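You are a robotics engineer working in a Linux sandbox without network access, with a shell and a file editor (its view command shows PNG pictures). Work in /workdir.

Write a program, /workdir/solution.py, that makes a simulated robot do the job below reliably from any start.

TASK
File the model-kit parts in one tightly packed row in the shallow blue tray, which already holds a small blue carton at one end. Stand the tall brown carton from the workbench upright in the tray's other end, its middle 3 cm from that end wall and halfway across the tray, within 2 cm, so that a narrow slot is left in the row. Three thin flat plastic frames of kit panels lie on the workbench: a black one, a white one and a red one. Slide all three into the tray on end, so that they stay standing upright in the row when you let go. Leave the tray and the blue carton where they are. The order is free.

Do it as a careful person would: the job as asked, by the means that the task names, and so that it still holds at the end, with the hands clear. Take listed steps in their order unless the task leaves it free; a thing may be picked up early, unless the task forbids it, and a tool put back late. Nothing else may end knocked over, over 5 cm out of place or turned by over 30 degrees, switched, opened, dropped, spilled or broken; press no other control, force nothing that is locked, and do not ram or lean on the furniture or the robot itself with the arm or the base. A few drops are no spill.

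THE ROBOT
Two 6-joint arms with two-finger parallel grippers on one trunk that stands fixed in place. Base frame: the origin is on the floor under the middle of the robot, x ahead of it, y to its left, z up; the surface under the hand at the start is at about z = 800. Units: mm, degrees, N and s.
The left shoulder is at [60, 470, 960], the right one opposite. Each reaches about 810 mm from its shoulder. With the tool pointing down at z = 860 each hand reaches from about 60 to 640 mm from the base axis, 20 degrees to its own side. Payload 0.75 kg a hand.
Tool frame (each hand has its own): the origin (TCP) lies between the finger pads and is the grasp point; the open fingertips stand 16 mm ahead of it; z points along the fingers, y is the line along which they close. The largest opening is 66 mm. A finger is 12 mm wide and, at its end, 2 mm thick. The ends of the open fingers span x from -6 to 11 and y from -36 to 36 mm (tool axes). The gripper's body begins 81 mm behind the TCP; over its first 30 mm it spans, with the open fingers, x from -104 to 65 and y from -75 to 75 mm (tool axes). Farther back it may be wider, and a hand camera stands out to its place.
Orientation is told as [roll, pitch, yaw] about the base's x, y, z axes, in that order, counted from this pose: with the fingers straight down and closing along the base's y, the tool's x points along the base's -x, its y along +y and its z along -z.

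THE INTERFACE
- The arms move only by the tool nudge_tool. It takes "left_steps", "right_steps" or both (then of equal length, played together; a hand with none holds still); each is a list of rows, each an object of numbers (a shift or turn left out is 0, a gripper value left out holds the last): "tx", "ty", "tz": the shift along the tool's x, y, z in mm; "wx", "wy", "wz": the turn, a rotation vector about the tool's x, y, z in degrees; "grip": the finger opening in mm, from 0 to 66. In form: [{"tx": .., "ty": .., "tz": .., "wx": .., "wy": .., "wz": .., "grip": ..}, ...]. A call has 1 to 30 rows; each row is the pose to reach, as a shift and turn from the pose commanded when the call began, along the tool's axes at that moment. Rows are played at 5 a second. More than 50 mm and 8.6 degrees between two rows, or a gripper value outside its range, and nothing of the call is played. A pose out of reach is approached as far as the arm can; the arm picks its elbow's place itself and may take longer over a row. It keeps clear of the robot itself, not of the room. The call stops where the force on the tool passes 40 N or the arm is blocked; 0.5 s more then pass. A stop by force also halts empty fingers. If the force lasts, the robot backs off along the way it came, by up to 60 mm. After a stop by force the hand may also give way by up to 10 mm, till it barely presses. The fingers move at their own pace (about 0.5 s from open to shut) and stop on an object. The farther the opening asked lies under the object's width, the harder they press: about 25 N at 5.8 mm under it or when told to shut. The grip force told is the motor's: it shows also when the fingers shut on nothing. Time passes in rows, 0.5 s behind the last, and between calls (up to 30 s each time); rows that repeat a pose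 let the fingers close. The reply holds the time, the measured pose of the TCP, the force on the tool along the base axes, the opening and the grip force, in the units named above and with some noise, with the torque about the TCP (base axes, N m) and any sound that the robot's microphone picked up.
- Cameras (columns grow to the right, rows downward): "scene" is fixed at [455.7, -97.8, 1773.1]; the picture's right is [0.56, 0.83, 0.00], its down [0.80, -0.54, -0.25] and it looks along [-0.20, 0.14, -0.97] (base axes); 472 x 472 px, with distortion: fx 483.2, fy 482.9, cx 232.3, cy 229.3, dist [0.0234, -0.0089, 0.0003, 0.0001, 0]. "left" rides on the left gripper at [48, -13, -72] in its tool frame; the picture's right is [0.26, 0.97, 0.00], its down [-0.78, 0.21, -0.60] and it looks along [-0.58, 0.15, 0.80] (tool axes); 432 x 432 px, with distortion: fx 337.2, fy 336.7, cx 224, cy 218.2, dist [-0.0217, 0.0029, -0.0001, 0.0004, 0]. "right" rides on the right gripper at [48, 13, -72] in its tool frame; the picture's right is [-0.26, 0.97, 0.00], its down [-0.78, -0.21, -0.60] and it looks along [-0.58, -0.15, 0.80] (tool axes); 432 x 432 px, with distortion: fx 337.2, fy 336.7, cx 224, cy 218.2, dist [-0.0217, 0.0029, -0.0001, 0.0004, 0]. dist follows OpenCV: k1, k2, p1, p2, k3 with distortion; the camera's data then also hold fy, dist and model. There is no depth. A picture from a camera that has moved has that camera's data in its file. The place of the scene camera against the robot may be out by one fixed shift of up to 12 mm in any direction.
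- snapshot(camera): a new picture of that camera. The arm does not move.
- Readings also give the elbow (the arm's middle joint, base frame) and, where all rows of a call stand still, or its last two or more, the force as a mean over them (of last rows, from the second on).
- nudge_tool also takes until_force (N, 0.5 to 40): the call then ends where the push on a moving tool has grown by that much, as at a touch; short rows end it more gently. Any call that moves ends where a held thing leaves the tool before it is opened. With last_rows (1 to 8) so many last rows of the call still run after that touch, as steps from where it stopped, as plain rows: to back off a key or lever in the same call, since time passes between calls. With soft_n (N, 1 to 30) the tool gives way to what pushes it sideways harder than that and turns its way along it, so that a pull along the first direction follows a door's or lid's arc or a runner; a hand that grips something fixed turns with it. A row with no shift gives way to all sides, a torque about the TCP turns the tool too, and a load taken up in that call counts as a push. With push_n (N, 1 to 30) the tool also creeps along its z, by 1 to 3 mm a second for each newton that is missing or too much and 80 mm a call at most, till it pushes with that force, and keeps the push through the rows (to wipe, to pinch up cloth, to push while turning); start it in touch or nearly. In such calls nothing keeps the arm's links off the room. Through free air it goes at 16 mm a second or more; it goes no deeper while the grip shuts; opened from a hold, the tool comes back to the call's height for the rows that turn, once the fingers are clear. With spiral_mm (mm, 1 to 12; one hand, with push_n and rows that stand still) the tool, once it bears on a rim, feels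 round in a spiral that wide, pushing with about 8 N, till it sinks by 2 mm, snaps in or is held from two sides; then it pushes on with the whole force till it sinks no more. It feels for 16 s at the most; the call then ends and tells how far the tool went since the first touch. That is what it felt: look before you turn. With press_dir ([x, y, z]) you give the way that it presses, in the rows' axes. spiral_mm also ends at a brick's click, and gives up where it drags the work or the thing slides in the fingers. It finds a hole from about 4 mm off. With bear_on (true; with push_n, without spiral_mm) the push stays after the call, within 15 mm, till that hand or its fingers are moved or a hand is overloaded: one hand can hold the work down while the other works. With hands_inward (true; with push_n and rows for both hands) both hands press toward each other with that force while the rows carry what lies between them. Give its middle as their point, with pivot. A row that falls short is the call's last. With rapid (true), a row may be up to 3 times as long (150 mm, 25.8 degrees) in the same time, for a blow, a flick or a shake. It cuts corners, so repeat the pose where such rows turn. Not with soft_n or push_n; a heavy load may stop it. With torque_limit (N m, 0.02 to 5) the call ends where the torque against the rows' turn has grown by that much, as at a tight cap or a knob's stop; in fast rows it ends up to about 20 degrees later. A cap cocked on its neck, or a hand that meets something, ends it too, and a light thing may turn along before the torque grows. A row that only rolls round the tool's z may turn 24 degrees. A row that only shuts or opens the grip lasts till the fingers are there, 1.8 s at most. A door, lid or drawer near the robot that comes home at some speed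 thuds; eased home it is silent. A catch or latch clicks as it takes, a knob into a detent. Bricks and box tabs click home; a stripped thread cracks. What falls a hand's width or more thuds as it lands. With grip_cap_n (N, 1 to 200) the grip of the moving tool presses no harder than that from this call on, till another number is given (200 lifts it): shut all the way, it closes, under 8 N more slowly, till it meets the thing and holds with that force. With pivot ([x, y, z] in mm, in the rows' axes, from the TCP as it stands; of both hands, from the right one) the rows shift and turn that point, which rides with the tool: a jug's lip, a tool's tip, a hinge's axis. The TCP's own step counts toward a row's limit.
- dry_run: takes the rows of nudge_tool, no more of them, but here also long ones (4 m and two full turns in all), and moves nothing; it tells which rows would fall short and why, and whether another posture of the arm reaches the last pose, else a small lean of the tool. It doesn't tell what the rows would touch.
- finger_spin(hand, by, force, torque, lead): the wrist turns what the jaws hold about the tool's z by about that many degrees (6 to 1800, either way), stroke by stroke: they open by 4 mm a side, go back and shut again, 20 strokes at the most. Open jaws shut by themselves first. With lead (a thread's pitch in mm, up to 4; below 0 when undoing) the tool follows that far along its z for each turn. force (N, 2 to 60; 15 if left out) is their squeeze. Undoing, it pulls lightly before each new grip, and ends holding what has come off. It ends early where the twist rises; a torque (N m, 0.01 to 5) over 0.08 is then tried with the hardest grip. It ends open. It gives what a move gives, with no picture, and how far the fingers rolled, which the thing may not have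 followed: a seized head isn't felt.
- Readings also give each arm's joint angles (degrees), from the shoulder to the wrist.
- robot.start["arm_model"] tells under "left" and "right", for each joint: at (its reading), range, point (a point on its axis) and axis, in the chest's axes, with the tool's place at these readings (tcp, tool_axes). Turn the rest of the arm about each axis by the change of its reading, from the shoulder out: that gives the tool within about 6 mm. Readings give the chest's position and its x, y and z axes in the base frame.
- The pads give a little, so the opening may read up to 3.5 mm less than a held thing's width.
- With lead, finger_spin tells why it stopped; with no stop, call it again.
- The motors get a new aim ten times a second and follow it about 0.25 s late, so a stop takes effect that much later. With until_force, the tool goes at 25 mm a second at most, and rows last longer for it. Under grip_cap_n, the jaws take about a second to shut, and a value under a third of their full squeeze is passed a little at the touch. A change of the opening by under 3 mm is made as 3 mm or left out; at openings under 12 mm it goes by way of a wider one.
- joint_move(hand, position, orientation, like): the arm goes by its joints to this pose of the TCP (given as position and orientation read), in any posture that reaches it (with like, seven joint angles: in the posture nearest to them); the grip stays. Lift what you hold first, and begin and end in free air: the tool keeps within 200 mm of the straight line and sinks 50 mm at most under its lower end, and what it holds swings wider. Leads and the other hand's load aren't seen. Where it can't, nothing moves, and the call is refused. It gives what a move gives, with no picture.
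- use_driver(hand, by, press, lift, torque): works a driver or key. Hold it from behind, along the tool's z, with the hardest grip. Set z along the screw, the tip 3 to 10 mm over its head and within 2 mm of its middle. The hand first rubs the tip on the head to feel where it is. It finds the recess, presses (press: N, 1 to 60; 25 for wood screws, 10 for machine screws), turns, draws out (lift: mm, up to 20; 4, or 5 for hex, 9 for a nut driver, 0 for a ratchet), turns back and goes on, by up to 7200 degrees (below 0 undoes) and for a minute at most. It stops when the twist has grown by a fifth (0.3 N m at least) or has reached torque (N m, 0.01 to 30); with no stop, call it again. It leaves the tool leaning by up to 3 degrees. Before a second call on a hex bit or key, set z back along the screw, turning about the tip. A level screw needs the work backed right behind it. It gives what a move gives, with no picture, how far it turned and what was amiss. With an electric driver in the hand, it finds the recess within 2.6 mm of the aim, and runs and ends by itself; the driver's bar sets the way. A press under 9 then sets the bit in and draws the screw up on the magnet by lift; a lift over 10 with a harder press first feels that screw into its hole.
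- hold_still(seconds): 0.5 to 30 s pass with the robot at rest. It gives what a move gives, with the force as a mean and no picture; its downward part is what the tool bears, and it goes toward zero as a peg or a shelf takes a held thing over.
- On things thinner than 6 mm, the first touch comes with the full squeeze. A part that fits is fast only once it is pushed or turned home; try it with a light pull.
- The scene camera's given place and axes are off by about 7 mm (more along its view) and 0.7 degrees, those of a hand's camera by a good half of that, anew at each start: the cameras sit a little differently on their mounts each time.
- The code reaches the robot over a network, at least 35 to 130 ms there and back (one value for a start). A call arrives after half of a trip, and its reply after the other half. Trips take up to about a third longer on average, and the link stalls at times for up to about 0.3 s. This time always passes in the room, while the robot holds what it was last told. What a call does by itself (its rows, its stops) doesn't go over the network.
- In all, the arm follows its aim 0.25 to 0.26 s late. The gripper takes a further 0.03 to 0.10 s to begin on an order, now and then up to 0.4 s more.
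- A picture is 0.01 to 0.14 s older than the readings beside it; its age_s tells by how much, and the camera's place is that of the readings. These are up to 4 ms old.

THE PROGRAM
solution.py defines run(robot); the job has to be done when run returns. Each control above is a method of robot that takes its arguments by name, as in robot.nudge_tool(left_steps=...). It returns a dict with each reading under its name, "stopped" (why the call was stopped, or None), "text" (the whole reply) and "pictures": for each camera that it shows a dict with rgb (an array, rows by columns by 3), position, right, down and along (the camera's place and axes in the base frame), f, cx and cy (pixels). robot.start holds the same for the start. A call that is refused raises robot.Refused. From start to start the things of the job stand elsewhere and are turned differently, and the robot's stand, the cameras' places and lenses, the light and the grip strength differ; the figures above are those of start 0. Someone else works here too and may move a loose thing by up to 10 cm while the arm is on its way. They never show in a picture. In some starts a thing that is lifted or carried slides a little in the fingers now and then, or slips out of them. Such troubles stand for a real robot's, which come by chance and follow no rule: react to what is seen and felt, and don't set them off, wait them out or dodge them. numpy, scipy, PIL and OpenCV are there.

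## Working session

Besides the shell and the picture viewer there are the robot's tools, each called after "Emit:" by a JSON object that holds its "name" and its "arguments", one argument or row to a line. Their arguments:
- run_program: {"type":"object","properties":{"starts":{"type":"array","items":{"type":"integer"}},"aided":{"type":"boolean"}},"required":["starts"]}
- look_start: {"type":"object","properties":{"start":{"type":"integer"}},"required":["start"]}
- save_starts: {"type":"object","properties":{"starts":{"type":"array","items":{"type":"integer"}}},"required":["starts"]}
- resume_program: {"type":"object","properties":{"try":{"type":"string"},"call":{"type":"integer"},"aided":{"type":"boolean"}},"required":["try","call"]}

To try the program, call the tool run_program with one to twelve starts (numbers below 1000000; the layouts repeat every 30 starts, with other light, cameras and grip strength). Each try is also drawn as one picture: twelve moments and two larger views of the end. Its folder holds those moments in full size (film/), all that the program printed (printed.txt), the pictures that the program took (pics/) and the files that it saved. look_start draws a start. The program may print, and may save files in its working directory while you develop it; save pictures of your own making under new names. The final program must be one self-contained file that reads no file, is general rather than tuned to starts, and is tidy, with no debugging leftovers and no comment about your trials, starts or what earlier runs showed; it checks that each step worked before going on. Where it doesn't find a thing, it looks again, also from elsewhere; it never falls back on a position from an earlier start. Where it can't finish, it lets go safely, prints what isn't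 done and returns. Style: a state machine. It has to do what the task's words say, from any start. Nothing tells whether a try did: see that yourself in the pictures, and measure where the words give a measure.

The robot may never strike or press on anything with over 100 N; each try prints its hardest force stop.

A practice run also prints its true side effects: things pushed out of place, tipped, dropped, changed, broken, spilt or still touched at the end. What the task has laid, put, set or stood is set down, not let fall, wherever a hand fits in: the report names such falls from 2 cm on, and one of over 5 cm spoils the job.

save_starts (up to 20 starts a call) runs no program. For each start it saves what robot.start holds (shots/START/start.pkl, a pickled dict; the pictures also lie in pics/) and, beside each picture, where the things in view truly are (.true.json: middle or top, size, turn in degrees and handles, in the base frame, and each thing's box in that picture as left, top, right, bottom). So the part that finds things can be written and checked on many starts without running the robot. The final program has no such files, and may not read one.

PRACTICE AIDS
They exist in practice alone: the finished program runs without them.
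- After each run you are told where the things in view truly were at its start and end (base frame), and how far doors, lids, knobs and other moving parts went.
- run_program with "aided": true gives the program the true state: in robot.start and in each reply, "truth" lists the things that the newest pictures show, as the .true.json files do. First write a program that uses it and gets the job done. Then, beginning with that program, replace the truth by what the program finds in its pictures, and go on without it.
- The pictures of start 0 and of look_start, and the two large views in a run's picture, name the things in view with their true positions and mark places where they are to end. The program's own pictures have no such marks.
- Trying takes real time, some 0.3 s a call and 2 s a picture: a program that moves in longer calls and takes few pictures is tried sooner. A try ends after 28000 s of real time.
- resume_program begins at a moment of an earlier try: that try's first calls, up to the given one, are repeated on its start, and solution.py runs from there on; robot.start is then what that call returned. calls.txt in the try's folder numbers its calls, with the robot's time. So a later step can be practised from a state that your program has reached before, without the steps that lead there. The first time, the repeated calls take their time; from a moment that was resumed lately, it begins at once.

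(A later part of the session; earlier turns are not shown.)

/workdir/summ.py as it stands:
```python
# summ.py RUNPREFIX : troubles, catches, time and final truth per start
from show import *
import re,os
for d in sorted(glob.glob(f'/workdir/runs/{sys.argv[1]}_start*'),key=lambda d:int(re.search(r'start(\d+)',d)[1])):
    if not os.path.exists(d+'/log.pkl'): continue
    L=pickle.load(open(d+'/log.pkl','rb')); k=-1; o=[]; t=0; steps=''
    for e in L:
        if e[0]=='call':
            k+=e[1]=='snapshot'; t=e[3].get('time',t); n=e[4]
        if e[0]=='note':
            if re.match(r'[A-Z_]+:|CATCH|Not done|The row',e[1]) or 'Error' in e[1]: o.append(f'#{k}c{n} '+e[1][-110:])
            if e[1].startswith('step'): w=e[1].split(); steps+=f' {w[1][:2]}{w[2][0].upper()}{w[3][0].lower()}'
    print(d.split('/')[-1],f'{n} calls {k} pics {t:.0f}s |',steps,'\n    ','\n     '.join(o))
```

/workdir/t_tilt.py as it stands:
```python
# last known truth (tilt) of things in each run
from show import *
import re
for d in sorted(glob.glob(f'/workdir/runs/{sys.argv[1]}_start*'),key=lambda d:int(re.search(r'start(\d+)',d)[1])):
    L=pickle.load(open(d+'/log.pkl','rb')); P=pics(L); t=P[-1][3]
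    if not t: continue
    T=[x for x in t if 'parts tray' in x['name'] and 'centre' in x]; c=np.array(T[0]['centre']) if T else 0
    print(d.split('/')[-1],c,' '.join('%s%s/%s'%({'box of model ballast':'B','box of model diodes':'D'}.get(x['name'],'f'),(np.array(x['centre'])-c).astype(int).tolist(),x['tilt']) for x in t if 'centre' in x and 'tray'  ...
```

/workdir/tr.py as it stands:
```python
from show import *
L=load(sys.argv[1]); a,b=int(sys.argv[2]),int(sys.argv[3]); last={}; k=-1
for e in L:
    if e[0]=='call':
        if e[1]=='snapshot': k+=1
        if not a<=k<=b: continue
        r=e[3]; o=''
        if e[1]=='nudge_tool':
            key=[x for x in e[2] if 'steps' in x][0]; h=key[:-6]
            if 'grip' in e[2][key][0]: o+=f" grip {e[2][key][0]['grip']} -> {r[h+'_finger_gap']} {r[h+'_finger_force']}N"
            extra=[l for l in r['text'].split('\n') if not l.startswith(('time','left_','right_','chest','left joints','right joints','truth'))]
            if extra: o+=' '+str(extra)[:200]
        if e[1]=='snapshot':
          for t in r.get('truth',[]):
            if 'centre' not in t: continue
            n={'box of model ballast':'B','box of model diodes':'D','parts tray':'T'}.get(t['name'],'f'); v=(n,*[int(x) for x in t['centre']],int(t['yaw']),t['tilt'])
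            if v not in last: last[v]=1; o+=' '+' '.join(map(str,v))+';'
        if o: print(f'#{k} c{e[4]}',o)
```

Emit:
{"name": "run_program", "arguments": {
  "starts": [40,41,42,43,44,45,46,47,48,49,50,51],
  "aided": true
}}

```text
start 40: the program ran to its end; ended at 550 s after 387 calls; force stops 0; side effects: none; picture: runs/019_start40/film.png
truly, at the start (base frame, mm): box of model ballast middle [311.0, 230.0, 845.0], turned 0.0 degrees; parts tray top [400.0, -50.0, 804.0], turned -90.0 degrees; sprue of kit panels middle [289.0, -190.0, 801.0], turned 41.0 degrees; helping-hands stand middle [650.0, 36.0, 851.0], turned -91.0 degrees; sprue of kit panels middle [263.0, 94.0, 801.0], turned 121.0 degrees; sprue of kit panels middle [300.0, 327.0, 801.0], turned -105.0 degrees; box of model diodes middle [400.0, -80.0, 839.0], turned -90.0 degrees; notched model roof middle [570.0, 300.0, 810.0], turned -84.0 degrees; model entrance steps middle [530.0, 460.0, 806.0], turned -86.0 degrees; parts tray middle [400.0, -50.0, 812.0], turned -90.0 degrees; green circuit board middle [625.0, 402.0, 801.0], turned -98.0 degrees; soldering iron middle [702.0, 485.0, 842.0], turned -90.0 degrees; solder reel middle [701.0, 391.0, 815.0], turned -70.0 degrees; spare-clamp wing nut middle [639.0, 119.0, 863.0], turned to -0.0 degrees (shut -180.0, open 90.0); magnifier middle [569.0, 35.0, 856.0], turned to -0.2 degrees (shut -5.0, open 95.0); small craft mat middle [554.0, -122.0, 803.0], turned -90.0 degrees
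truly, at the end (base frame, mm): box of model ballast middle [403.0, -13.0, 849.0], turned 0.0 degrees; sprue of kit panels middle [403.0, -39.0, 849.0], turned 180.0 degrees; helping-hands stand middle [650.0, 36.0, 851.0], turned -91.0 degrees; sprue of kit panels middle [404.0, -42.0, 849.0], turned 0.0 degrees; sprue of kit panels middle [404.0, -46.0, 849.0], turned 180.0 degrees; model wall panel middle [410.0, -750.0, 801.0], turned -90.0 degrees; model entrance steps middle [530.0, 460.0, 806.0], turned -86.0 degrees; sponge middle [290.0, -830.0, 816.0]; wire spool middle [609.0, -729.0, 815.0], turned 60.0 degrees; soldering iron middle [702.0, 485.0, 842.0], turned -90.0 degrees
truly, parts that move: spare-clamp wing nut turns from -180 (shut) to 90 (open) degrees: -0 at the start, -0 to -0 on the way, -0 at the end; magnifier turns from -5 (shut) to 95 (open) degrees: -0.2 at the start, -0.2 to -0.2 on the way, -0.2 at the end; magnifier wing nut turns from -180 (shut) to 90 (open) degrees: 0 at the start, 0 to 0 on the way, 0 at the end; clip wing nut turns from -180 (shut) to 90 (open) degrees: 0 at the start, 0 to 0 on the way, 0 at the end; clip arm turns from -60 (shut) to 60 (open) degrees: -0 at the start, -0 to -0 on the way, -0 at the end; stand cross bar turns from -60 (shut) to 60 (open) degrees: -0 at the start, -0 to -0 on the way, -0 at the end; pliers handle turns from 0 (shut) to 50 (open) degrees: 34 at the start, 34 to 34 on the way, 34 at the end; spare clamp pin turns from -50 (shut) to 50 (open) degrees: -0 at the start, -0 to -0 on the way, -0 at the end
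APPROACH: the left camera does not show the brown one where it was
The row is complete.

start 41: the program ran to its end; ended at 470 s after 355 calls; force stops 0; side effects: none; picture: runs/019_start41/film.png
truly, at the start (base frame, mm): box of model ballast middle [372.0, 110.0, 845.0], turned 0.0 degrees; parts tray top [400.0, -100.0, 804.0], turned -90.0 degrees; sprue of kit panels middle [317.0, -279.0, 801.0], turned 89.0 degrees; helping-hands stand middle [650.0, -14.0, 851.0], turned -92.0 degrees; sprue of kit panels middle [325.0, 21.0, 801.0], turned 88.0 degrees; sprue of kit panels middle [308.0, 219.0, 801.0], turned 6.0 degrees; box of model diodes middle [400.0, -130.0, 839.0], turned -90.0 degrees; parts tray middle [400.0, -100.0, 812.0], turned -90.0 degrees; magnifier middle [569.0, -16.0, 856.0], turned to -0.2 degrees (shut -5.0, open 95.0); small craft mat middle [554.0, -172.0, 803.0], turned -90.0 degrees; magnifier wing nut middle [625.0, -20.0, 886.0], turned to 0.0 degrees (shut -180.0, open 90.0); spare clamp pin middle [629.0, 69.0, 851.0], turned to -0.0 degrees (shut -50.0, open 50.0); yellow strip lead middle [664.0, -201.0, 881.0]; spare-clamp wing nut middle [639.0, 69.0, 863.0], turned to -0.0 degrees (shut -180.0, open 90.0); wired light strip middle [676.0, -82.0, 947.0], turned -97.0 degrees; clip arm middle [664.0, -74.0, 921.0], turned to -0.0 degrees (shut -60.0, open 60.0)
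truly, at the end (base frame, mm): box of model ballast middle [404.0, -61.0, 849.0], turned 0.0 degrees; parts tray top [401.0, -98.0, 804.0], turned -90.0 degrees; sprue of kit panels middle [404.0, -91.0, 849.0], turned 0.0 degrees; helping-hands stand middle [650.0, -14.0, 851.0], turned -92.0 degrees; sprue of kit panels middle [404.0, -88.0, 849.0], turned 0.0 degrees; sprue of kit panels middle [404.0, -94.0, 849.0], turned -180.0 degrees; cotton rag middle [353.0, 778.0, 801.0], its own corners [[246.0, 875.0, 801.0], [254.0, 677.0, 801.0], [453.0, 685.0, 801.0], [445.0, 882.0, 801.0]], 100% lying open; model wall panel middle [410.0, -800.0, 801.0], turned -90.0 degrees; model entrance steps middle [530.0, 410.0, 806.0], turned -86.0 degrees; sponge middle [290.0, -880.0, 816.0]; soldering iron cord middle [651.0, 630.0, 805.0]
truly, parts that move: magnifier turns from -5 (shut) to 95 (open) degrees: -0.2 at the start, -0.2 to -0.2 on the way, -0.2 at the end; magnifier wing nut turns from -180 (shut) to 90 (open) degrees: 0 at the start, 0 to 0 on the way, 0 at the end; spare clamp pin turns from -50 (shut) to 50 (open) degrees: -0 at the start, -0 to -0 on the way, -0 at the end; spare-clamp wing nut turns from -180 (shut) to 90 (open) degrees: -0 at the start, -0 to -0 on the way, -0 at the end; clip arm turns from -60 (shut) to 60 (open) degrees: -0 at the start, -0 to -0 on the way, -0 at the end; crocodile clip turns from 0 (shut) to 26 (open) degrees: -0.1 at the start, -0.1 to -0.1 on the way, -0.1 at the end; pliers handle turns from 0 (shut) to 50 (open) degrees: 34 at the start, 34 to 34 on the way, 34 at the end; stand cross bar turns from -60 (shut) to 60 (open) degrees: -0 at the start, -0 to -0 on the way, -0 at the end
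GRASP: the white frame sits badly in the fingers
RECOVER: stopped in row 1 (right hand): the held thing left the tool
The row is complete.

start 42: the program ran to its end; ended at 517 s after 366 calls; force stops 0; side effects: none; picture: runs/019_start42/film.png
truly, at the start (base frame, mm): box of model ballast middle [410.0, 184.0, 845.0], turned 0.0 degrees; parts tray top [450.0, -50.0, 804.0], turned -90.0 degrees; sprue of kit panels middle [452.0, -194.0, 801.0], turned -110.0 degrees; helping-hands stand middle [700.0, 36.0, 851.0], turned -92.0 degrees; sprue of kit panels middle [300.0, 85.0, 801.0], turned 37.0 degrees; sprue of kit panels middle [445.0, 305.0, 801.0], turned -121.0 degrees; box of model diodes middle [450.0, -80.0, 839.0], turned -90.0 degrees; parts tray middle [450.0, -50.0, 812.0], turned -90.0 degrees; magnifier middle [619.0, 34.0, 856.0], turned to -0.2 degrees (shut -5.0, open 95.0); small craft mat middle [604.0, -122.0, 803.0], turned -90.0 degrees; magnifier wing nut middle [675.0, 30.0, 886.0], turned to 0.0 degrees (shut -180.0, open 90.0); notched model roof middle [620.0, 300.0, 810.0], turned -84.0 degrees
truly, at the end (base frame, mm): box of model ballast middle [453.0, -14.0, 849.0], turned 0.0 degrees; sprue of kit panels middle [454.0, -41.0, 849.0], turned 0.0 degrees; helping-hands stand middle [700.0, 36.0, 851.0], turned -92.0 degrees; sprue of kit panels middle [456.0, -46.0, 849.0], turned -179.0 degrees; sprue of kit panels middle [449.0, -50.0, 860.0], turned -179.0 degrees; model wall panel middle [460.0, -750.0, 801.0], turned -90.0 degrees; sponge middle [340.0, -830.0, 816.0]; model entrance steps middle [580.0, 460.0, 806.0], turned -86.0 degrees
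truly, parts that move: magnifier turns from -5 (shut) to 95 (open) degrees: -0.2 at the start, -0.2 to -0.2 on the way, -0.2 at the end; magnifier wing nut turns from -180 (shut) to 90 (open) degrees: 0 at the start, 0 to 0 on the way, 0 at the end; spare clamp pin turns from -50 (shut) to 50 (open) degrees: -0 at the start, -0 to -0 on the way, -0 at the end; spare-clamp wing nut turns from -180 (shut) to 90 (open) degrees: -0 at the start, -0 to -0 on the way, -0 at the end; stand cross bar turns from -60 (shut) to 60 (open) degrees: -0 at the start, -0 to -0 on the way, -0 at the end; bar wing nut turns from -180 (shut) to 90 (open) degrees: -0 at the start, -0 to -0 on the way, -0 at the end; clip wing nut turns from -180 (shut) to 90 (open) degrees: 0 at the start, 0 to 0 on the way, 0 at the end; clip arm turns from -60 (shut) to 60 (open) degrees: -0 at the start, -0 to -0 on the way, -0 at the end
SLIDE_FRAME: stopped in row 2 (right hand): the held thing left the tool
RELEASE_FRAME: the red frame does not stand in the slot
SEARCH: found nothing more that can be picked up
SEARCH: found nothing more that can be picked up
Not done. Missing from the row: red

start 43: the program ran to its end; ended at 512 s after 366 calls; force stops 0; side effects: none; picture: runs/019_start43/film.png
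truly, at the start (base frame, mm): box of model ballast middle [386.0, 160.0, 845.0], turned 0.0 degrees; parts tray top [400.0, -100.0, 804.0], turned -90.0 degrees; sprue of kit panels middle [267.0, -382.0, 801.0], turned 67.0 degrees; helping-hands stand middle [650.0, -14.0, 851.0], turned -91.0 degrees; sprue of kit panels middle [323.0, 20.0, 801.0], turned -106.0 degrees; sprue of kit panels middle [263.0, 156.0, 801.0], turned -104.0 degrees; box of model diodes middle [400.0, -130.0, 839.0], turned -90.0 degrees; parts tray middle [400.0, -100.0, 812.0], turned -90.0 degrees; magnifier middle [569.0, -15.0, 856.0], turned to -0.2 degrees (shut -5.0, open 95.0); magnifier wing nut middle [625.0, -19.0, 886.0], turned to 0.0 degrees (shut -180.0, open 90.0); spare clamp pin middle [629.0, 69.0, 851.0], turned to -0.0 degrees (shut -50.0, open 50.0); small craft mat middle [554.0, -172.0, 803.0], turned -90.0 degrees; spare-clamp wing nut middle [639.0, 69.0, 863.0], turned to -0.0 degrees (shut -180.0, open 90.0); stand cross bar middle [650.0, -3.0, 876.0], turned to -0.0 degrees (shut -60.0, open 60.0); clip wing nut middle [647.0, -63.0, 895.0], turned to 0.0 degrees (shut -180.0, open 90.0); bar wing nut middle [663.0, 4.0, 879.0], turned to -0.0 degrees (shut -180.0, open 90.0)
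truly, at the end (base frame, mm): box of model ballast middle [402.0, -62.0, 849.0], turned 0.0 degrees; sprue of kit panels middle [400.0, -95.0, 849.0], turned 0.0 degrees; helping-hands stand middle [650.0, -14.0, 851.0], turned -91.0 degrees; sprue of kit panels middle [401.0, -89.0, 849.0], turned 180.0 degrees; sprue of kit panels middle [400.0, -92.0, 849.0], turned 0.0 degrees; model wall panel middle [410.0, -800.0, 801.0], turned -90.0 degrees; model entrance steps middle [530.0, 410.0, 806.0], turned -86.0 degrees; sponge middle [290.0, -880.0, 816.0]
truly, parts that move: magnifier turns from -5 (shut) to 95 (open) degrees: -0.2 at the start, -0.2 to -0.2 on the way, -0.2 at the end; magnifier wing nut turns from -180 (shut) to 90 (open) degrees: 0 at the start, 0 to 0 on the way, 0 at the end; spare clamp pin turns from -50 (shut) to 50 (open) degrees: -0 at the start, -0 to -0 on the way, -0 at the end; spare-clamp wing nut turns from -180 (shut) to 90 (open) degrees: -0 at the start, -0 to -0 on the way, -0 at the end; stand cross bar turns from -60 (shut) to 60 (open) degrees: -0 at the start, -0 to -0 on the way, -0 at the end; clip wing nut turns from -180 (shut) to 90 (open) degrees: 0 at the start, 0 to 0 on the way, 0 at the end; bar wing nut turns from -180 (shut) to 90 (open) degrees: -0 at the start, -0 to -0 on the way, -0 at the end; clip arm turns from -60 (shut) to 60 (open) degrees: -0 at the start, -0 to -0 on the way, -0 at the end
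The row is complete.

start 44: the program ran to its end; ended at 528 s after 378 calls; force stops 0; side effects: none; picture: runs/019_start44/film.png
truly, at the start (base frame, mm): box of model ballast middle [461.0, 127.0, 845.0], turned 0.0 degrees; parts tray top [450.0, 0.0, 804.0], turned -90.0 degrees; sprue of kit panels middle [380.0, -293.0, 801.0], turned -163.0 degrees; helping-hands stand middle [700.0, 86.0, 851.0], turned -92.0 degrees; sprue of kit panels middle [416.0, 232.0, 801.0], turned 144.0 degrees; sprue of kit panels middle [373.0, 328.0, 801.0], turned -93.0 degrees; box of model diodes middle [450.0, -30.0, 839.0], turned -90.0 degrees; parts tray middle [450.0, 0.0, 812.0], turned -90.0 degrees; small craft mat middle [604.0, -72.0, 803.0], turned -90.0 degrees; magnifier middle [619.0, 84.0, 856.0], turned to -0.2 degrees (shut -5.0, open 95.0); notched model roof middle [620.0, 350.0, 810.0], turned -84.0 degrees; clip wing nut middle [697.0, 37.0, 895.0], turned to 0.0 degrees (shut -180.0, open 90.0); spare clamp pin middle [679.0, 169.0, 851.0], turned to -0.0 degrees (shut -50.0, open 50.0); yellow strip lead middle [715.0, -101.0, 881.0]; clip arm middle [714.0, 26.0, 921.0], turned to -0.0 degrees (shut -60.0, open 60.0); spare-clamp wing nut middle [689.0, 169.0, 863.0], turned to -0.0 degrees (shut -180.0, open 90.0)
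truly, at the end (base frame, mm): box of model ballast middle [453.0, 38.0, 849.0], turned 0.0 degrees; sprue of kit panels middle [452.0, 11.0, 849.0], turned 0.0 degrees; helping-hands stand middle [700.0, 86.0, 851.0], turned -92.0 degrees; sprue of kit panels middle [453.0, 8.0, 849.0], turned 0.0 degrees; sprue of kit panels middle [454.0, 3.0, 849.0], turned 180.0 degrees; sponge middle [340.0, -780.0, 816.0]; model wall panel middle [460.0, -700.0, 801.0], turned -90.0 degrees; model entrance steps middle [580.0, 510.0, 806.0], turned -86.0 degrees; wire spool middle [580.0, 766.0, 815.0], turned 10.0 degrees; model platform panel middle [460.0, -860.0, 801.0], turned -90.0 degrees; cotton rag middle [403.0, 878.0, 801.0], its own corners [[296.0, 975.0, 801.0], [304.0, 777.0, 801.0], [503.0, 785.0, 801.0], [495.0, 982.0, 801.0]], 100% lying open
truly, parts that move: magnifier turns from -5 (shut) to 95 (open) degrees: -0.2 at the start, -0.2 to -0.2 on the way, -0.2 at the end; clip wing nut turns from -180 (shut) to 90 (open) degrees: 0 at the start, 0 to 0 on the way, 0 at the end; spare clamp pin turns from -50 (shut) to 50 (open) degrees: -0 at the start, -0 to -0 on the way, -0 at the end; clip arm turns from -60 (shut) to 60 (open) degrees: -0 at the start, -0 to -0 on the way, -0 at the end; spare-clamp wing nut turns from -180 (shut) to 90 (open) degrees: -0 at the start, -0 to -0 on the way, -0 at the end; crocodile clip turns from 0 (shut) to 26 (open) degrees: -0.1 at the start, -0.1 to -0.1 on the way, -0.1 at the end; stand cross bar turns from -60 (shut) to 60 (open) degrees: -0 at the start, -0 to -0 on the way, -0 at the end; bar wing nut turns from -180 (shut) to 90 (open) degrees: -0 at the start, -0 to -0 on the way, -0 at the end
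APPROACH: the left camera does not show the red one where it was
The row is complete.

start 45: the program ran to its end; ended at 438 s after 339 calls; force stops 0; side effects: none; picture: runs/019_start45/film.png
truly, at the start (base frame, mm): box of model ballast middle [359.0, 200.0, 845.0], turned 0.0 degrees; sprue of kit panels middle [299.0, -260.0, 801.0], turned -9.0 degrees; helping-hands stand middle [650.0, 86.0, 851.0], turned -92.0 degrees; sprue of kit panels middle [277.0, 96.0, 801.0], turned -81.0 degrees; sprue of kit panels middle [279.0, 298.0, 801.0], turned -8.0 degrees; box of model diodes middle [400.0, -30.0, 839.0], turned -90.0 degrees; parts tray middle [400.0, 0.0, 812.0], turned -90.0 degrees; magnifier middle [569.0, 84.0, 856.0], turned to -0.2 degrees (shut -5.0, open 95.0); notched model roof middle [570.0, 350.0, 810.0], turned -84.0 degrees; spare clamp pin middle [629.0, 169.0, 851.0], turned to -0.0 degrees (shut -50.0, open 50.0); spare-clamp wing nut middle [639.0, 169.0, 863.0], turned to -0.0 degrees (shut -180.0, open 90.0); magnifier wing nut middle [626.0, 80.0, 886.0], turned to 0.0 degrees (shut -180.0, open 90.0); stand cross bar middle [650.0, 97.0, 876.0], turned to -0.0 degrees (shut -60.0, open 60.0); small craft mat middle [554.0, -72.0, 803.0], turned -90.0 degrees; clip wing nut middle [647.0, 37.0, 895.0], turned to 0.0 degrees (shut -180.0, open 90.0); model entrance steps middle [530.0, 510.0, 806.0], turned -86.0 degrees
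truly, at the end (base frame, mm): box of model ballast middle [403.0, 36.0, 849.0], turned 0.0 degrees; sprue of kit panels middle [402.0, 6.0, 849.0], turned 180.0 degrees; helping-hands stand middle [650.0, 86.0, 851.0], turned -92.0 degrees; sprue of kit panels middle [402.0, 9.0, 849.0], turned 180.0 degrees; sprue of kit panels middle [402.0, 2.0, 849.0], turned 180.0 degrees; model wall panel middle [410.0, -700.0, 801.0], turned -90.0 degrees; sponge middle [290.0, -780.0, 816.0]; wire spool middle [609.0, -679.0, 815.0], turned 60.0 degrees; model platform panel middle [410.0, -860.0, 801.0], turned -90.0 degrees; art brush middle [500.0, -820.0, 805.0], turned -92.0 degrees; green circuit board middle [625.0, 452.0, 801.0], turned -98.0 degrees; notched model roof middle [570.0, 350.0, 810.0], turned -84.0 degrees; art brush middle [530.0, -820.0, 805.0], turned -87.0 degrees
truly, parts that move: magnifier turns from -5 (shut) to 95 (open) degrees: -0.2 at the start, -0.2 to -0.2 on the way, -0.2 at the end; spare clamp pin turns from -50 (shut) to 50 (open) degrees: -0 at the start, -0 to -0 on the way, -0 at the end; spare-clamp wing nut turns from -180 (shut) to 90 (open) degrees: -0 at the start, -0 to -0 on the way, -0 at the end; magnifier wing nut turns from -180 (shut) to 90 (open) degrees: 0 at the start, 0 to 0 on the way, 0 at the end; stand cross bar turns from -60 (shut) to 60 (open) degrees: -0 at the start, -0 to -0 on the way, -0 at the end; clip wing nut turns from -180 (shut) to 90 (open) degrees: 0 at the start, 0 to 0 on the way, 0 at the end; clip arm turns from -60 (shut) to 60 (open) degrees: -0 at the start, -0 to -0 on the way, -0 at the end; crocodile clip turns from 0 (shut) to 26 (open) degrees: -0.1 at the start, -0.1 to -0.1 on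 the way, -0.1 at the end
The row is complete.

start 46: the program ran to its end; ended at 579 s after 418 calls; force stops 0; side effects: none; picture: runs/019_start46/film.png
truly, at the start (base frame, mm): box of model ballast middle [414.0, 134.0, 845.0], turned 0.0 degrees; parts tray top [450.0, -50.0, 804.0], turned -90.0 degrees; sprue of kit panels middle [335.0, -78.0, 801.0], turned 115.0 degrees; helping-hands stand middle [700.0, 36.0, 851.0], turned -92.0 degrees; sprue of kit panels middle [310.0, 213.0, 801.0], turned -77.0 degrees; sprue of kit panels middle [383.0, 316.0, 801.0], turned -127.0 degrees; box of model diodes middle [450.0, -80.0, 839.0], turned -90.0 degrees; parts tray middle [450.0, -50.0, 812.0], turned -90.0 degrees; notched model roof middle [620.0, 300.0, 810.0], turned -84.0 degrees; magnifier middle [619.0, 34.0, 856.0], turned to -0.2 degrees (shut -5.0, open 95.0); small craft mat middle [604.0, -122.0, 803.0], turned -90.0 degrees; spare clamp pin middle [679.0, 119.0, 851.0], turned to -0.0 degrees (shut -50.0, open 50.0); spare-clamp wing nut middle [689.0, 119.0, 863.0], turned to -0.0 degrees (shut -180.0, open 90.0); model entrance steps middle [580.0, 460.0, 806.0], turned -86.0 degrees; magnifier wing nut middle [675.0, 30.0, 886.0], turned to 0.0 degrees (shut -180.0, open 90.0); stand cross bar middle [700.0, 47.0, 876.0], turned to -0.0 degrees (shut -60.0, open 60.0)
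truly, at the end (base frame, mm): box of model ballast middle [453.0, -13.0, 849.0], turned -1.0 degrees; parts tray top [452.0, -50.0, 804.0], turned -91.0 degrees; sprue of kit panels middle [453.0, -40.0, 849.0], turned -1.0 degrees; helping-hands stand middle [700.0, 36.0, 851.0], turned -92.0 degrees; sprue of kit panels middle [455.0, -43.0, 849.0], turned 179.0 degrees; sprue of kit panels middle [454.0, -47.0, 849.0], turned 180.0 degrees; model wall panel middle [460.0, -750.0, 801.0], turned -90.0 degrees; sponge middle [340.0, -830.0, 816.0]; model entrance steps middle [580.0, 460.0, 806.0], turned -86.0 degrees
truly, parts that move: magnifier turns from -5 (shut) to 95 (open) degrees: -0.2 at the start, -0.2 to -0.2 on the way, -0.2 at the end; spare clamp pin turns from -50 (shut) to 50 (open) degrees: -0 at the start, -0 to -0 on the way, -0 at the end; spare-clamp wing nut turns from -180 (shut) to 90 (open) degrees: -0 at the start, -0 to -0 on the way, -0 at the end; magnifier wing nut turns from -180 (shut) to 90 (open) degrees: 0 at the start, 0 to 0 on the way, 0 at the end; stand cross bar turns from -60 (shut) to 60 (open) degrees: -0 at the start, -0 to -0 on the way, -0 at the end; bar wing nut turns from -180 (shut) to 90 (open) degrees: -0 at the start, -0 to -0 on the way, -0 at the end; clip wing nut turns from -180 (shut) to 90 (open) degrees: 0 at the start, 0 to 0 on the way, 0 at the end; clip arm turns from -60 (shut) to 60 (open) degrees: -0 at the start, -0 to -0 on the way, -0 at the end
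SLIDE_FRAME: the red frame sits badly in the fingers
The row is complete.

start 47: the program ran to its end; ended at 477 s after 336 calls; force stops 0; side effects: none; picture: runs/019_start47/film.png
truly, at the start (base frame, mm): box of model ballast middle [448.0, 97.0, 845.0], turned 0.0 degrees; parts tray top [400.0, -100.0, 804.0], turned -90.0 degrees; sprue of kit panels middle [403.0, -258.0, 801.0], turned -149.0 degrees; helping-hands stand middle [650.0, -14.0, 851.0], turned -92.0 degrees; sprue of kit panels middle [311.0, 31.0, 801.0], turned 18.0 degrees; sprue of kit panels middle [335.0, 286.0, 801.0], turned 44.0 degrees; box of model diodes middle [400.0, -130.0, 839.0], turned -90.0 degrees; parts tray middle [400.0, -100.0, 812.0], turned -90.0 degrees; cotton rag middle [353.0, 778.0, 801.0], its own corners [[246.0, 875.0, 801.0], [254.0, 677.0, 801.0], [453.0, 685.0, 801.0], [445.0, 882.0, 801.0]], 100% lying open; small craft mat middle [554.0, -172.0, 803.0], turned -90.0 degrees; wire spool middle [530.0, 666.0, 815.0], turned 10.0 degrees; wire spool middle [542.0, 730.0, 815.0], turned -90.0 degrees; magnifier middle [569.0, -16.0, 856.0], turned to -0.2 degrees (shut -5.0, open 95.0); yellow strip lead middle [664.0, -201.0, 881.0]; clip arm middle [664.0, -74.0, 921.0], turned to -0.0 degrees (shut -60.0, open 60.0); wired light strip middle [676.0, -82.0, 947.0], turned -97.0 degrees
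truly, at the end (base frame, mm): box of model ballast middle [402.0, -61.0, 849.0], turned 0.0 degrees; sprue of kit panels middle [401.0, -88.0, 849.0], turned 0.0 degrees; helping-hands stand middle [650.0, -14.0, 851.0], turned -92.0 degrees; sprue of kit panels middle [401.0, -96.0, 849.0], turned -1.0 degrees; sprue of kit panels middle [402.0, -92.0, 849.0], turned -1.0 degrees; wire spool middle [530.0, 666.0, 815.0], turned 10.0 degrees; model wall panel middle [410.0, -800.0, 801.0], turned -90.0 degrees; model entrance steps middle [530.0, 410.0, 806.0], turned -86.0 degrees; sponge middle [290.0, -880.0, 816.0]; soldering iron cord middle [651.0, 630.0, 805.0]
truly, parts that move: magnifier turns from -5 (shut) to 95 (open) degrees: -0.2 at the start, -0.2 to -0.2 on the way, -0.2 at the end; clip arm turns from -60 (shut) to 60 (open) degrees: -0 at the start, -0 to -0 on the way, -0 at the end; crocodile clip turns from 0 (shut) to 26 (open) degrees: -0.1 at the start, -0.1 to -0.1 on the way, -0.1 at the end; magnifier wing nut turns from -180 (shut) to 90 (open) degrees: 0 at the start, 0 to 0 on the way, 0 at the end; stand cross bar turns from -60 (shut) to 60 (open) degrees: -0 at the start, -0 to -0 on the way, -0 at the end; clip wing nut turns from -180 (shut) to 90 (open) degrees: 0 at the start, 0 to 0 on the way, 0 at the end; pliers handle turns from 0 (shut) to 50 (open) degrees: 34 at the start, 34 to 34 on the way, 34 at the end; spare clamp pin turns from -50 (shut) to 50 (open) degrees: -0 at the start, -0 to -0 on the way, -0 at the end
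APPROACH: the right camera does not show the white one where it was
AIM_FRAME: stopped in row 1 (right hand): the held thing left the tool
The row is complete.

start 48: the program ran to its end; ended at 460 s after 368 calls; force stops 0; side effects: none; picture: runs/019_start48/film.png
truly, at the start (base frame, mm): box of model ballast middle [479.0, 75.0, 845.0], turned 0.0 degrees; sprue of kit panels middle [298.0, -358.0, 801.0], turned 174.0 degrees; helping-hands stand middle [700.0, -14.0, 851.0], turned -92.0 degrees; sprue of kit panels middle [309.0, -23.0, 801.0], turned 57.0 degrees; sprue of kit panels middle [356.0, 123.0, 801.0], turned 63.0 degrees; box of model diodes middle [450.0, -130.0, 839.0], turned -90.0 degrees; parts tray middle [450.0, -100.0, 812.0], turned -90.0 degrees; magnifier middle [619.0, -16.0, 856.0], turned to -0.2 degrees (shut -5.0, open 95.0); small craft mat middle [604.0, -172.0, 803.0], turned -90.0 degrees; notched model roof middle [620.0, 250.0, 810.0], turned -84.0 degrees; spare clamp pin middle [679.0, 69.0, 851.0], turned to -0.0 degrees (shut -50.0, open 50.0); spare-clamp wing nut middle [689.0, 69.0, 863.0], turned to -0.0 degrees (shut -180.0, open 90.0); magnifier wing nut middle [675.0, -20.0, 886.0], turned to 0.0 degrees (shut -180.0, open 90.0); yellow strip lead middle [714.0, -201.0, 881.0]; stand cross bar middle [700.0, -3.0, 876.0], turned to -0.0 degrees (shut -60.0, open 60.0); pliers handle middle [694.0, -264.0, 828.0], turned to 34.0 degrees (shut 0.0, open 50.0)
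truly, at the end (base frame, mm): box of model ballast middle [453.0, -61.0, 849.0], turned 0.0 degrees; sprue of kit panels middle [451.0, -90.0, 849.0], turned 180.0 degrees; helping-hands stand middle [700.0, -14.0, 851.0], turned -92.0 degrees; sprue of kit panels middle [453.0, -87.0, 849.0], turned 0.0 degrees; sprue of kit panels middle [453.0, -96.0, 849.0], turned -1.0 degrees; model wall panel middle [460.0, -800.0, 801.0], turned -90.0 degrees; sponge middle [340.0, -880.0, 816.0]
truly, parts that move: magnifier turns from -5 (shut) to 95 (open) degrees: -0.2 at the start, -0.2 to -0.2 on the way, -0.2 at the end; spare clamp pin turns from -50 (shut) to 50 (open) degrees: -0 at the start, -0 to -0 on the way, -0 at the end; spare-clamp wing nut turns from -180 (shut) to 90 (open) degrees: -0 at the start, -0 to -0 on the way, -0 at the end; magnifier wing nut turns from -180 (shut) to 90 (open) degrees: 0 at the start, 0 to 0 on the way, 0 at the end; stand cross bar turns from -60 (shut) to 60 (open) degrees: -0 at the start, -0 to -0 on the way, -0 at the end; pliers handle turns from 0 (shut) to 50 (open) degrees: 34 at the start, 34 to 34 on the way, 34 at the end; clip arm turns from -60 (shut) to 60 (open) degrees: -0 at the start, -0 to -0 on the way, -0 at the end; crocodile clip turns from 0 (shut) to 26 (open) degrees: -0.1 at the start, -0.1 to -0.1 on the way, -0.1 at the end
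The row is complete.

start 49: the program ran to its end; ended at 537 s after 381 calls; force stops 0; side effects: none; picture: runs/019_start49/film.png
truly, at the start (base frame, mm): box of model ballast middle [523.0, 198.0, 845.0], turned 0.0 degrees; sprue of kit panels middle [353.0, -157.0, 801.0], turned -13.0 degrees; helping-hands stand middle [700.0, 86.0, 851.0], turned -92.0 degrees; sprue of kit panels middle [303.0, 157.0, 801.0], turned -71.0 degrees; sprue of kit panels middle [403.0, 355.0, 801.0], turned -110.0 degrees; box of model diodes middle [450.0, -30.0, 839.0], turned -90.0 degrees; parts tray middle [450.0, 0.0, 812.0], turned -90.0 degrees; small craft mat middle [604.0, -72.0, 803.0], turned -90.0 degrees; magnifier middle [619.0, 84.0, 856.0], turned to -0.2 degrees (shut -5.0, open 95.0); notched model roof middle [620.0, 350.0, 810.0], turned -84.0 degrees; model entrance steps middle [580.0, 510.0, 806.0], turned -86.0 degrees; magnifier wing nut middle [676.0, 80.0, 886.0], turned to 0.0 degrees (shut -180.0, open 90.0); clip wing nut middle [697.0, 37.0, 895.0], turned to 0.0 degrees (shut -180.0, open 90.0); clip arm middle [714.0, 26.0, 921.0], turned to -0.0 degrees (shut -60.0, open 60.0); wired light strip middle [726.0, 18.0, 947.0], turned -97.0 degrees; crocodile clip middle [724.0, 23.0, 927.0], turned to -0.1 degrees (shut 0.0, open 26.0)
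truly, at the end (base frame, mm): box of model ballast middle [449.0, 37.0, 849.0], turned 0.0 degrees; parts tray top [451.0, 0.0, 804.0], turned -90.0 degrees; sprue of kit panels middle [448.0, 10.0, 849.0], turned 180.0 degrees; helping-hands stand middle [700.0, 86.0, 851.0], turned -92.0 degrees; sprue of kit panels middle [448.0, 7.0, 849.0], turned 180.0 degrees; sprue of kit panels middle [448.0, 4.0, 849.0], turned -180.0 degrees; model wall panel middle [460.0, -700.0, 801.0], turned -90.0 degrees; sponge middle [340.0, -780.0, 816.0]; model entrance steps middle [580.0, 510.0, 806.0], turned -86.0 degrees; model platform panel middle [460.0, -860.0, 801.0], turned -90.0 degrees
truly, parts that move: magnifier turns from -5 (shut) to 95 (open) degrees: -0.2 at the start, -0.2 to -0.2 on the way, -0.2 at the end; magnifier wing nut turns from -180 (shut) to 90 (open) degrees: 0 at the start, 0 to 0 on the way, 0 at the end; clip wing nut turns from -180 (shut) to 90 (open) degrees: 0 at the start, 0 to 0 on the way, 0 at the end; clip arm turns from -60 (shut) to 60 (open) degrees: -0 at the start, -0 to -0 on the way, -0 at the end; crocodile clip turns from 0 (shut) to 26 (open) degrees: -0.1 at the start, -0.1 to -0.1 on the way, -0.1 at the end; stand cross bar turns from -60 (shut) to 60 (open) degrees: -0 at the start, -0 to -0 on the way, -0 at the end; bar wing nut turns from -180 (shut) to 90 (open) degrees: -0 at the start, -0 to -0 on the way, -0 at the end; pliers handle turns from 0 (shut) to 50 (open) degrees: 34 at the start, 34 to 34 on the way, 34 at the end
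The row is complete.

start 50: the program ran to its end; ended at 524 s after 383 calls; force stops 0; side effects: none; picture: runs/019_start50/film.png
truly, at the start (base frame, mm): box of model ballast middle [415.0, 83.0, 845.0], turned 0.0 degrees; sprue of kit panels middle [414.0, -204.0, 801.0], turned 64.0 degrees; helping-hands stand middle [650.0, 36.0, 851.0], turned -92.0 degrees; sprue of kit panels middle [285.0, 94.0, 801.0], turned 147.0 degrees; sprue of kit panels middle [348.0, 261.0, 801.0], turned 170.0 degrees; box of model diodes middle [400.0, -80.0, 839.0], turned -90.0 degrees; parts tray middle [400.0, -50.0, 812.0], turned -90.0 degrees; small craft mat middle [554.0, -122.0, 803.0], turned -90.0 degrees; magnifier middle [569.0, 34.0, 856.0], turned to -0.2 degrees (shut -5.0, open 95.0); yellow strip lead middle [664.0, -151.0, 881.0]; clip wing nut middle [647.0, -13.0, 895.0], turned to 0.0 degrees (shut -180.0, open 90.0); spare clamp pin middle [629.0, 119.0, 851.0], turned to -0.0 degrees (shut -50.0, open 50.0); blue strip lead middle [654.0, -88.0, 846.0]; clip arm middle [664.0, -24.0, 921.0], turned to -0.0 degrees (shut -60.0, open 60.0); spare-clamp wing nut middle [639.0, 119.0, 863.0], turned to -0.0 degrees (shut -180.0, open 90.0); pliers handle middle [644.0, -214.0, 828.0], turned to 34.0 degrees (shut 0.0, open 50.0)
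truly, at the end (base frame, mm): box of model ballast middle [403.0, -13.0, 849.0], turned 0.0 degrees; sprue of kit panels middle [402.0, -40.0, 849.0], turned -180.0 degrees; helping-hands stand middle [650.0, 36.0, 851.0], turned -92.0 degrees; sprue of kit panels middle [407.0, -43.0, 849.0], turned 0.0 degrees; sprue of kit panels middle [406.0, -48.0, 849.0], turned 0.0 degrees; model wall panel middle [410.0, -750.0, 801.0], turned -90.0 degrees; model entrance steps middle [530.0, 460.0, 806.0], turned -86.0 degrees; sponge middle [290.0, -830.0, 816.0]; wire spool middle [608.0, -729.0, 815.0], turned 60.0 degrees
truly, parts that move: magnifier turns from -5 (shut) to 95 (open) degrees: -0.2 at the start, -0.2 to -0.2 on the way, -0.2 at the end; clip wing nut turns from -180 (shut) to 90 (open) degrees: 0 at the start, 0 to 0 on the way, 0 at the end; spare clamp pin turns from -50 (shut) to 50 (open) degrees: -0 at the start, -0 to -0 on the way, -0 at the end; clip arm turns from -60 (shut) to 60 (open) degrees: -0 at the start, -0 to -0 on the way, -0 at the end; spare-clamp wing nut turns from -180 (shut) to 90 (open) degrees: -0 at the start, -0 to -0 on the way, -0 at the end; pliers handle turns from 0 (shut) to 50 (open) degrees: 34 at the start, 34 to 34 on the way, 34 at the end; crocodile clip turns from 0 (shut) to 26 (open) degrees: -0.1 at the start, -0.1 to -0.1 on the way, -0.1 at the end; stand cross bar turns from -60 (shut) to 60 (open) degrees: -0 at the start, -0 to -0 on the way, -0 at the end
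APPROACH: the right camera does not show the red one where it was
The row is complete.

start 51: the program ran to its end; ended at 636 s after 440 calls; force stops 0; side effects: none; picture: runs/019_start51/film.png
truly, at the start (base frame, mm): box of model ballast middle [368.0, 122.0, 845.0], turned 0.0 degrees; parts tray top [400.0, 0.0, 804.0], turned -90.0 degrees; sprue of kit panels middle [264.0, -284.0, 801.0], turned -28.0 degrees; helping-hands stand middle [650.0, 86.0, 851.0], turned -92.0 degrees; sprue of kit panels middle [259.0, 137.0, 801.0], turned -130.0 degrees; sprue of kit panels middle [394.0, 255.0, 801.0], turned 53.0 degrees; box of model diodes middle [400.0, -30.0, 839.0], turned -90.0 degrees; parts tray middle [400.0, 0.0, 812.0], turned -90.0 degrees; small craft mat middle [554.0, -72.0, 803.0], turned -90.0 degrees; magnifier middle [569.0, 84.0, 856.0], turned to -0.2 degrees (shut -5.0, open 95.0); yellow strip lead middle [665.0, -101.0, 881.0]; pliers handle middle [644.0, -164.0, 828.0], turned to 34.0 degrees (shut 0.0, open 50.0); clip wing nut middle [647.0, 37.0, 895.0], turned to 0.0 degrees (shut -180.0, open 90.0); blue strip lead middle [654.0, -38.0, 846.0]; clip arm middle [664.0, 26.0, 921.0], turned to -0.0 degrees (shut -60.0, open 60.0); wired light strip middle [676.0, 18.0, 947.0], turned -97.0 degrees
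truly, at the end (base frame, mm): box of model ballast middle [402.0, 36.0, 849.0], turned 0.0 degrees; sprue of kit panels middle [403.0, 9.0, 849.0], turned 180.0 degrees; helping-hands stand middle [650.0, 86.0, 851.0], turned -92.0 degrees; sprue of kit panels middle [402.0, 6.0, 849.0], turned 0.0 degrees; sprue of kit panels middle [404.0, 2.0, 849.0], turned -1.0 degrees; model wall panel middle [410.0, -700.0, 801.0], turned -90.0 degrees; sponge middle [290.0, -780.0, 816.0]; wire spool middle [609.0, -679.0, 815.0], turned 60.0 degrees; model platform panel middle [410.0, -860.0, 801.0], turned -90.0 degrees; art brush middle [500.0, -820.0, 805.0], turned -92.0 degrees; notched model roof middle [570.0, 350.0, 810.0], turned -84.0 degrees; art brush middle [530.0, -820.0, 805.0], turned -87.0 degrees
truly, parts that move: magnifier turns from -5 (shut) to 95 (open) degrees: -0.2 at the start, -0.2 to -0.2 on the way, -0.2 at the end; pliers handle turns from 0 (shut) to 50 (open) degrees: 34 at the start, 34 to 34 on the way, 34 at the end; clip wing nut turns from -180 (shut) to 90 (open) degrees: 0 at the start, 0 to 0 on the way, 0 at the end; clip arm turns from -60 (shut) to 60 (open) degrees: -0 at the start, -0 to -0 on the way, -0 at the end; spare clamp pin turns from -50 (shut) to 50 (open) degrees: -0 at the start, -0 to -0 on the way, -0 at the end; magnifier wing nut turns from -180 (shut) to 90 (open) degrees: 0 at the start, 0 to 0 on the way, 0 at the end; spare-clamp wing nut turns from -180 (shut) to 90 (open) degrees: -0 at the start, -0 to -0 on the way, -0 at the end; stand cross bar turns from -60 (shut) to 60 (open) degrees: -0 at the start, -0 to -0 on the way, -0 at the end
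GRASP: stopped in row 6 (left hand): the held thing left the tool
The row is complete.
```

```bash
cd /workdir && cp -r src keep/src019; python summ.py 019 | grep -v complete; python t_tilt.py 019 | cut -c5-; python show.py 019_start42 t50:72 | cut -c1-240; python tr.py 019_start42 46 72 | cut -c1-200
```

```text
019_start40 387 calls 76 pics 550s |  brLs brLs blRo whLl whRo reLl reRo 
     #6c27 APPROACH: the left camera does not show the brown one where it was
019_start41 355 calls 71 pics 470s |  brLs whRo whRo blRo reLl reRo 
     #19c85 GRASP: the white frame sits badly in the fingers
     #19c86 RECOVER: stopped in row 1 (right hand): the held thing left the tool
019_start42 366 calls 79 pics 517s |  brLs blRo whRo reLl reRo 
     #60c301 SLIDE_FRAME: stopped in row 2 (right hand): the held thing left the tool
     #61c307 RELEASE_FRAME: the red frame does not stand in the slot
     #70c339 SEARCH: found nothing more that can be picked up
     #79c366 SEARCH: found nothing more that can be picked up
     #79c366 Not done. Missing from the row: red
019_start43 366 calls 70 pics 512s |  brLs whRo reLl reRo blRl blRo 
019_start44 378 calls 75 pics 527s |  brLs blRo whLl whRo reLl reLl reRo 
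     #53c267 APPROACH: the left camera does not show the red one where it was
019_start45 339 calls 66 pics 438s |  brLs whRo blRo reLl reRo 
     #61c310 CATCH [ 0.1  6.9 35.6]
019_start46 418 calls 82 pics 578s |  brLs blRo whLl whRo reLl reRo reRo 
     #66c327 SLIDE_FRAME: the red frame sits badly in the fingers
019_start47 336 calls 68 pics 477s |  brLs blRo reLl reRo whLl whRo whRo 
     #58c295 APPROACH: the right camera does not show the white one where it was
     #66c327 AIM_FRAME: stopped in row 1 (right hand): the held thing left the tool
019_start48 368 calls 71 pics 460s |  brLs whRo blRo reLl reRo 
019_start49 381 calls 73 pics 537s |  brLs blRo whLl whRo reLl reRo 
     #26c132 CATCH [ 3.3  6.1 11.5]
019_start50 383 calls 73 pics 524s |  brLs blRo whRo reLl reRo reLl reRo 
     #51c267 APPROACH: the right camera does not show the red one where it was
019_start51 440 calls 84 pics 636s |  brLs brLs blRl blRo whLl whRo reLl reRo 
     #7c34 GRASP: stopped in row 6 (left hand): the held thing left the tool
start40 0 B[403,-13,849]/0 f[403,-39,849]/90 f[404,-42,849]/90 f[404,-46,849]/90
start41 0 B[404,-61,849]/0 f[404,-91,849]/90 f[404,-88,849]/90 f[404,-94,849]/90
start42 [451. -50. 812.] B[2,36,37]/0 f[3,9,37]/90 f[5,4,37]/89 f[-2,0,48]/90 D[-1,-31,27]/0
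start43 0 B[402,-62,849]/0 f[400,-95,849]/90 f[401,-89,849]/90 f[400,-92,849]/90
start44 0 B[453,38,849]/0 f[452,11,849]/90 f[453,8,849]/90 f[454,3,849]/90
start45 0 B[403,36,849]/0 f[402,6,849]/90 f[402,9,849]/90 f[402,2,849]/90
start46 0 B[453,-13,849]/0 f[453,-40,849]/90 f[455,-43,849]/90 f[454,-47,849]/90
start47 0 B[402,-61,849]/0 f[401,-88,849]/90 f[401,-96,849]/90 f[402,-92,849]/90
start48 0 B[453,-61,849]/0 f[451,-90,849]/90 f[453,-87,849]/90 f[453,-96,849]/90
start49 0 B[449,37,849]/0 f[448,10,849]/90 f[448,7,849]/90 f[448,4,849]/90
start50 0 B[403,-13,849]/0 f[402,-40,849]/90 f[407,-43,849]/90 f[406,-48,849]/88
start51 0 B[402,36,849]/0 f[403,9,849]/90 f[402,6,849]/90 f[404,2,849]/90
#50 c256 | red [363 154 60] 1.00 0.92 | PLAN | step red right OFFER_FRAME 0.97 30 None | APPROACH
#51 c260 <red 0.94 1.00> | [0.8 0.9 -1.5]
#52 c263 <red 0.94 1.00> | [0.8 0.7 -0.5] | miss [0.7 -0.4 18.1 -0.7 0.3 0.4]
#53 c266 <red 0.95 1.00> | [0.7 1. -0.3] | miss [0.3 -0.8 0. 0.2 0.2 -0. ] | GRASP
#54 c269 <red 0.93 1.00> | [0.5 0.8 -0.1] | touch [1.5 -0.5 0.6 0. -0.5 -0.1] 0.26
#55 c273 <red 0.92 1.00> | hold [-1.3 -0.4 -0.5 -0.2 0.3 -0.6] | OFFER_FRAME
#56 c277 <red 0.90 1.00> | hold [-1.3 -0.4 -0.5 -0. 0.4 -0.6] <blue 0.80 0.97> | [2.2 -0.1 0.4] | foot [5.4 -17.7 120.3 -0.3 -0.1 -0.8]
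#57 c280 <red 0.88 1.00> | hold [-1.1 -0.5 -0.6 -0.1 0.3 -0.7] <blue 0.95 0.95> | [1.8 -0.2 0.7] | foot [-0.7 -11.5 81.8 0.1 0. -0.3] | AIM_FRAME
#58 c286 <red 0.93 1.00> | hold [-1.2 -0.5 -0.6 -0.1 0.3 -0.7] <blue 0.96 0.97> | [2.2 -0.2 1.1] | edge 0.00 -0.04 4.44 | foot [-0.2 4. 79. -0.1 -0.1 0.1] | SLIDE_FRAME
#59 c292 <red 0.93 1.00> | hold [-1.3 -0.5 -0.6 -0.1 0.4 -0.7] <blue 0.95 0.97> | [2. -0.3 1. ] | edge -0.06 -0.07 3.86 | foot [0.2 5.2 70.5 0.2 -0.1 0. ]
#60 c296 <red 0.92 1.00> | hold [-1.3 -0.5 -0.6 -0.1 0.4 -0.7] <blue 0.96 0.97> | [2. -0.4 0.8] | edge -0.24 -0.15 3.36 | foot [0.8 4.9 66.4 0. -0.2 0.2] STOP 301 stopped in row 2 (right hand): the held thing left the tool; the commanded po
#61 c307 <blue 0.79 0.90> | [1.9 0.7 0.9] <red 0.56 0.51> <red 0.54 0.57> <red 0.46 0.65> | filed [5. 5.6 5.7 1.8 0. 0. ] | RELEASE_FRAME: the red frame does not stand in the slot | RECOVER | SURVEY
#62 c313 | PLAN | SEARCH
#63 c316 <red 0.21 0.02>
#64 c319 <red 0.33 0.22> <red 0.36 0.33> <red 0.00 0.00> <red 0.34 0.35>
#65 c322 <red 0.29 0.19> <red 0.28 0.22> <red 0.37 0.02> <red 0.36 0.35>
#66 c325 <red 0.38 0.01> <red 0.34 0.01>
#67 c329 <red 0.32 0.20> <red 0.35 0.27> <red 0.44 0.34> <red 0.35 0.10>
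#68 c332 <red 0.48 0.00> <red 0.57 0.00> <red 0.48 0.00> <red 0.57 0.00>
#69 c335 <red 1.00 0.00> <red 0.66 0.00> <red 0.00 0.00> <red 0.42 0.00>
#70 c338 <red 0.33 0.15> <red 0.31 0.15> <red 0.36 0.15> <red 0.40 0.14> | SEARCH: found nothing more that can be picked up | RECOVER | SURVEY
#71 c340 | PLAN | SEARCH
#46 c232  B 453 -13 849 0 0; f 453 -41 849 0 90; f 453 -44 849 180 90; f 445 305 801 -121 0; T 451 -50 812 -90 0; D 451 -80 839 -90 0;
#48 c239  grip 0.0 -> 54.6 9.4N
#49 c242  f 443 304 822 -121 0;
#49 c252  grip 66.0 -> 66.0 0.0N
#50 c256  f 367 143 801 -29 0;
#54 c270  grip 0.0 -> 54.3 9.2N
#55 c273  f 366 144 825 -29 0;
#56 c277  f 458 -67 965 179 90;
#57 c280  f 452 -62 927 179 90;
#58 c286  f 453 -44 849 180 89; f 452 -46 923 180 90;
#59 c292  f 453 -39 849 0 90; f 453 -42 849 180 90; f 453 -45 915 180 90;
#60 c296  f 453 -40 849 0 90; f 453 -43 849 180 90; f 453 -46 911 180 90;
#60 c301  ['stopped in row 2 (right hand): the held thing left the tool; the commanded pose is now the measured one']
#60 c302  grip 59.0 -> 58.8 0.0N
#60 c304  grip 66.0 -> 65.8 0.0N
#61 c307  B 453 -14 849 0 0; f 454 -41 849 0 90; f 456 -46 849 -179 89; f 449 -50 860 -179 90; D 450 -81 839 -89 0;
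#61 c309  grip 66.0 -> 65.8 0.0N
```

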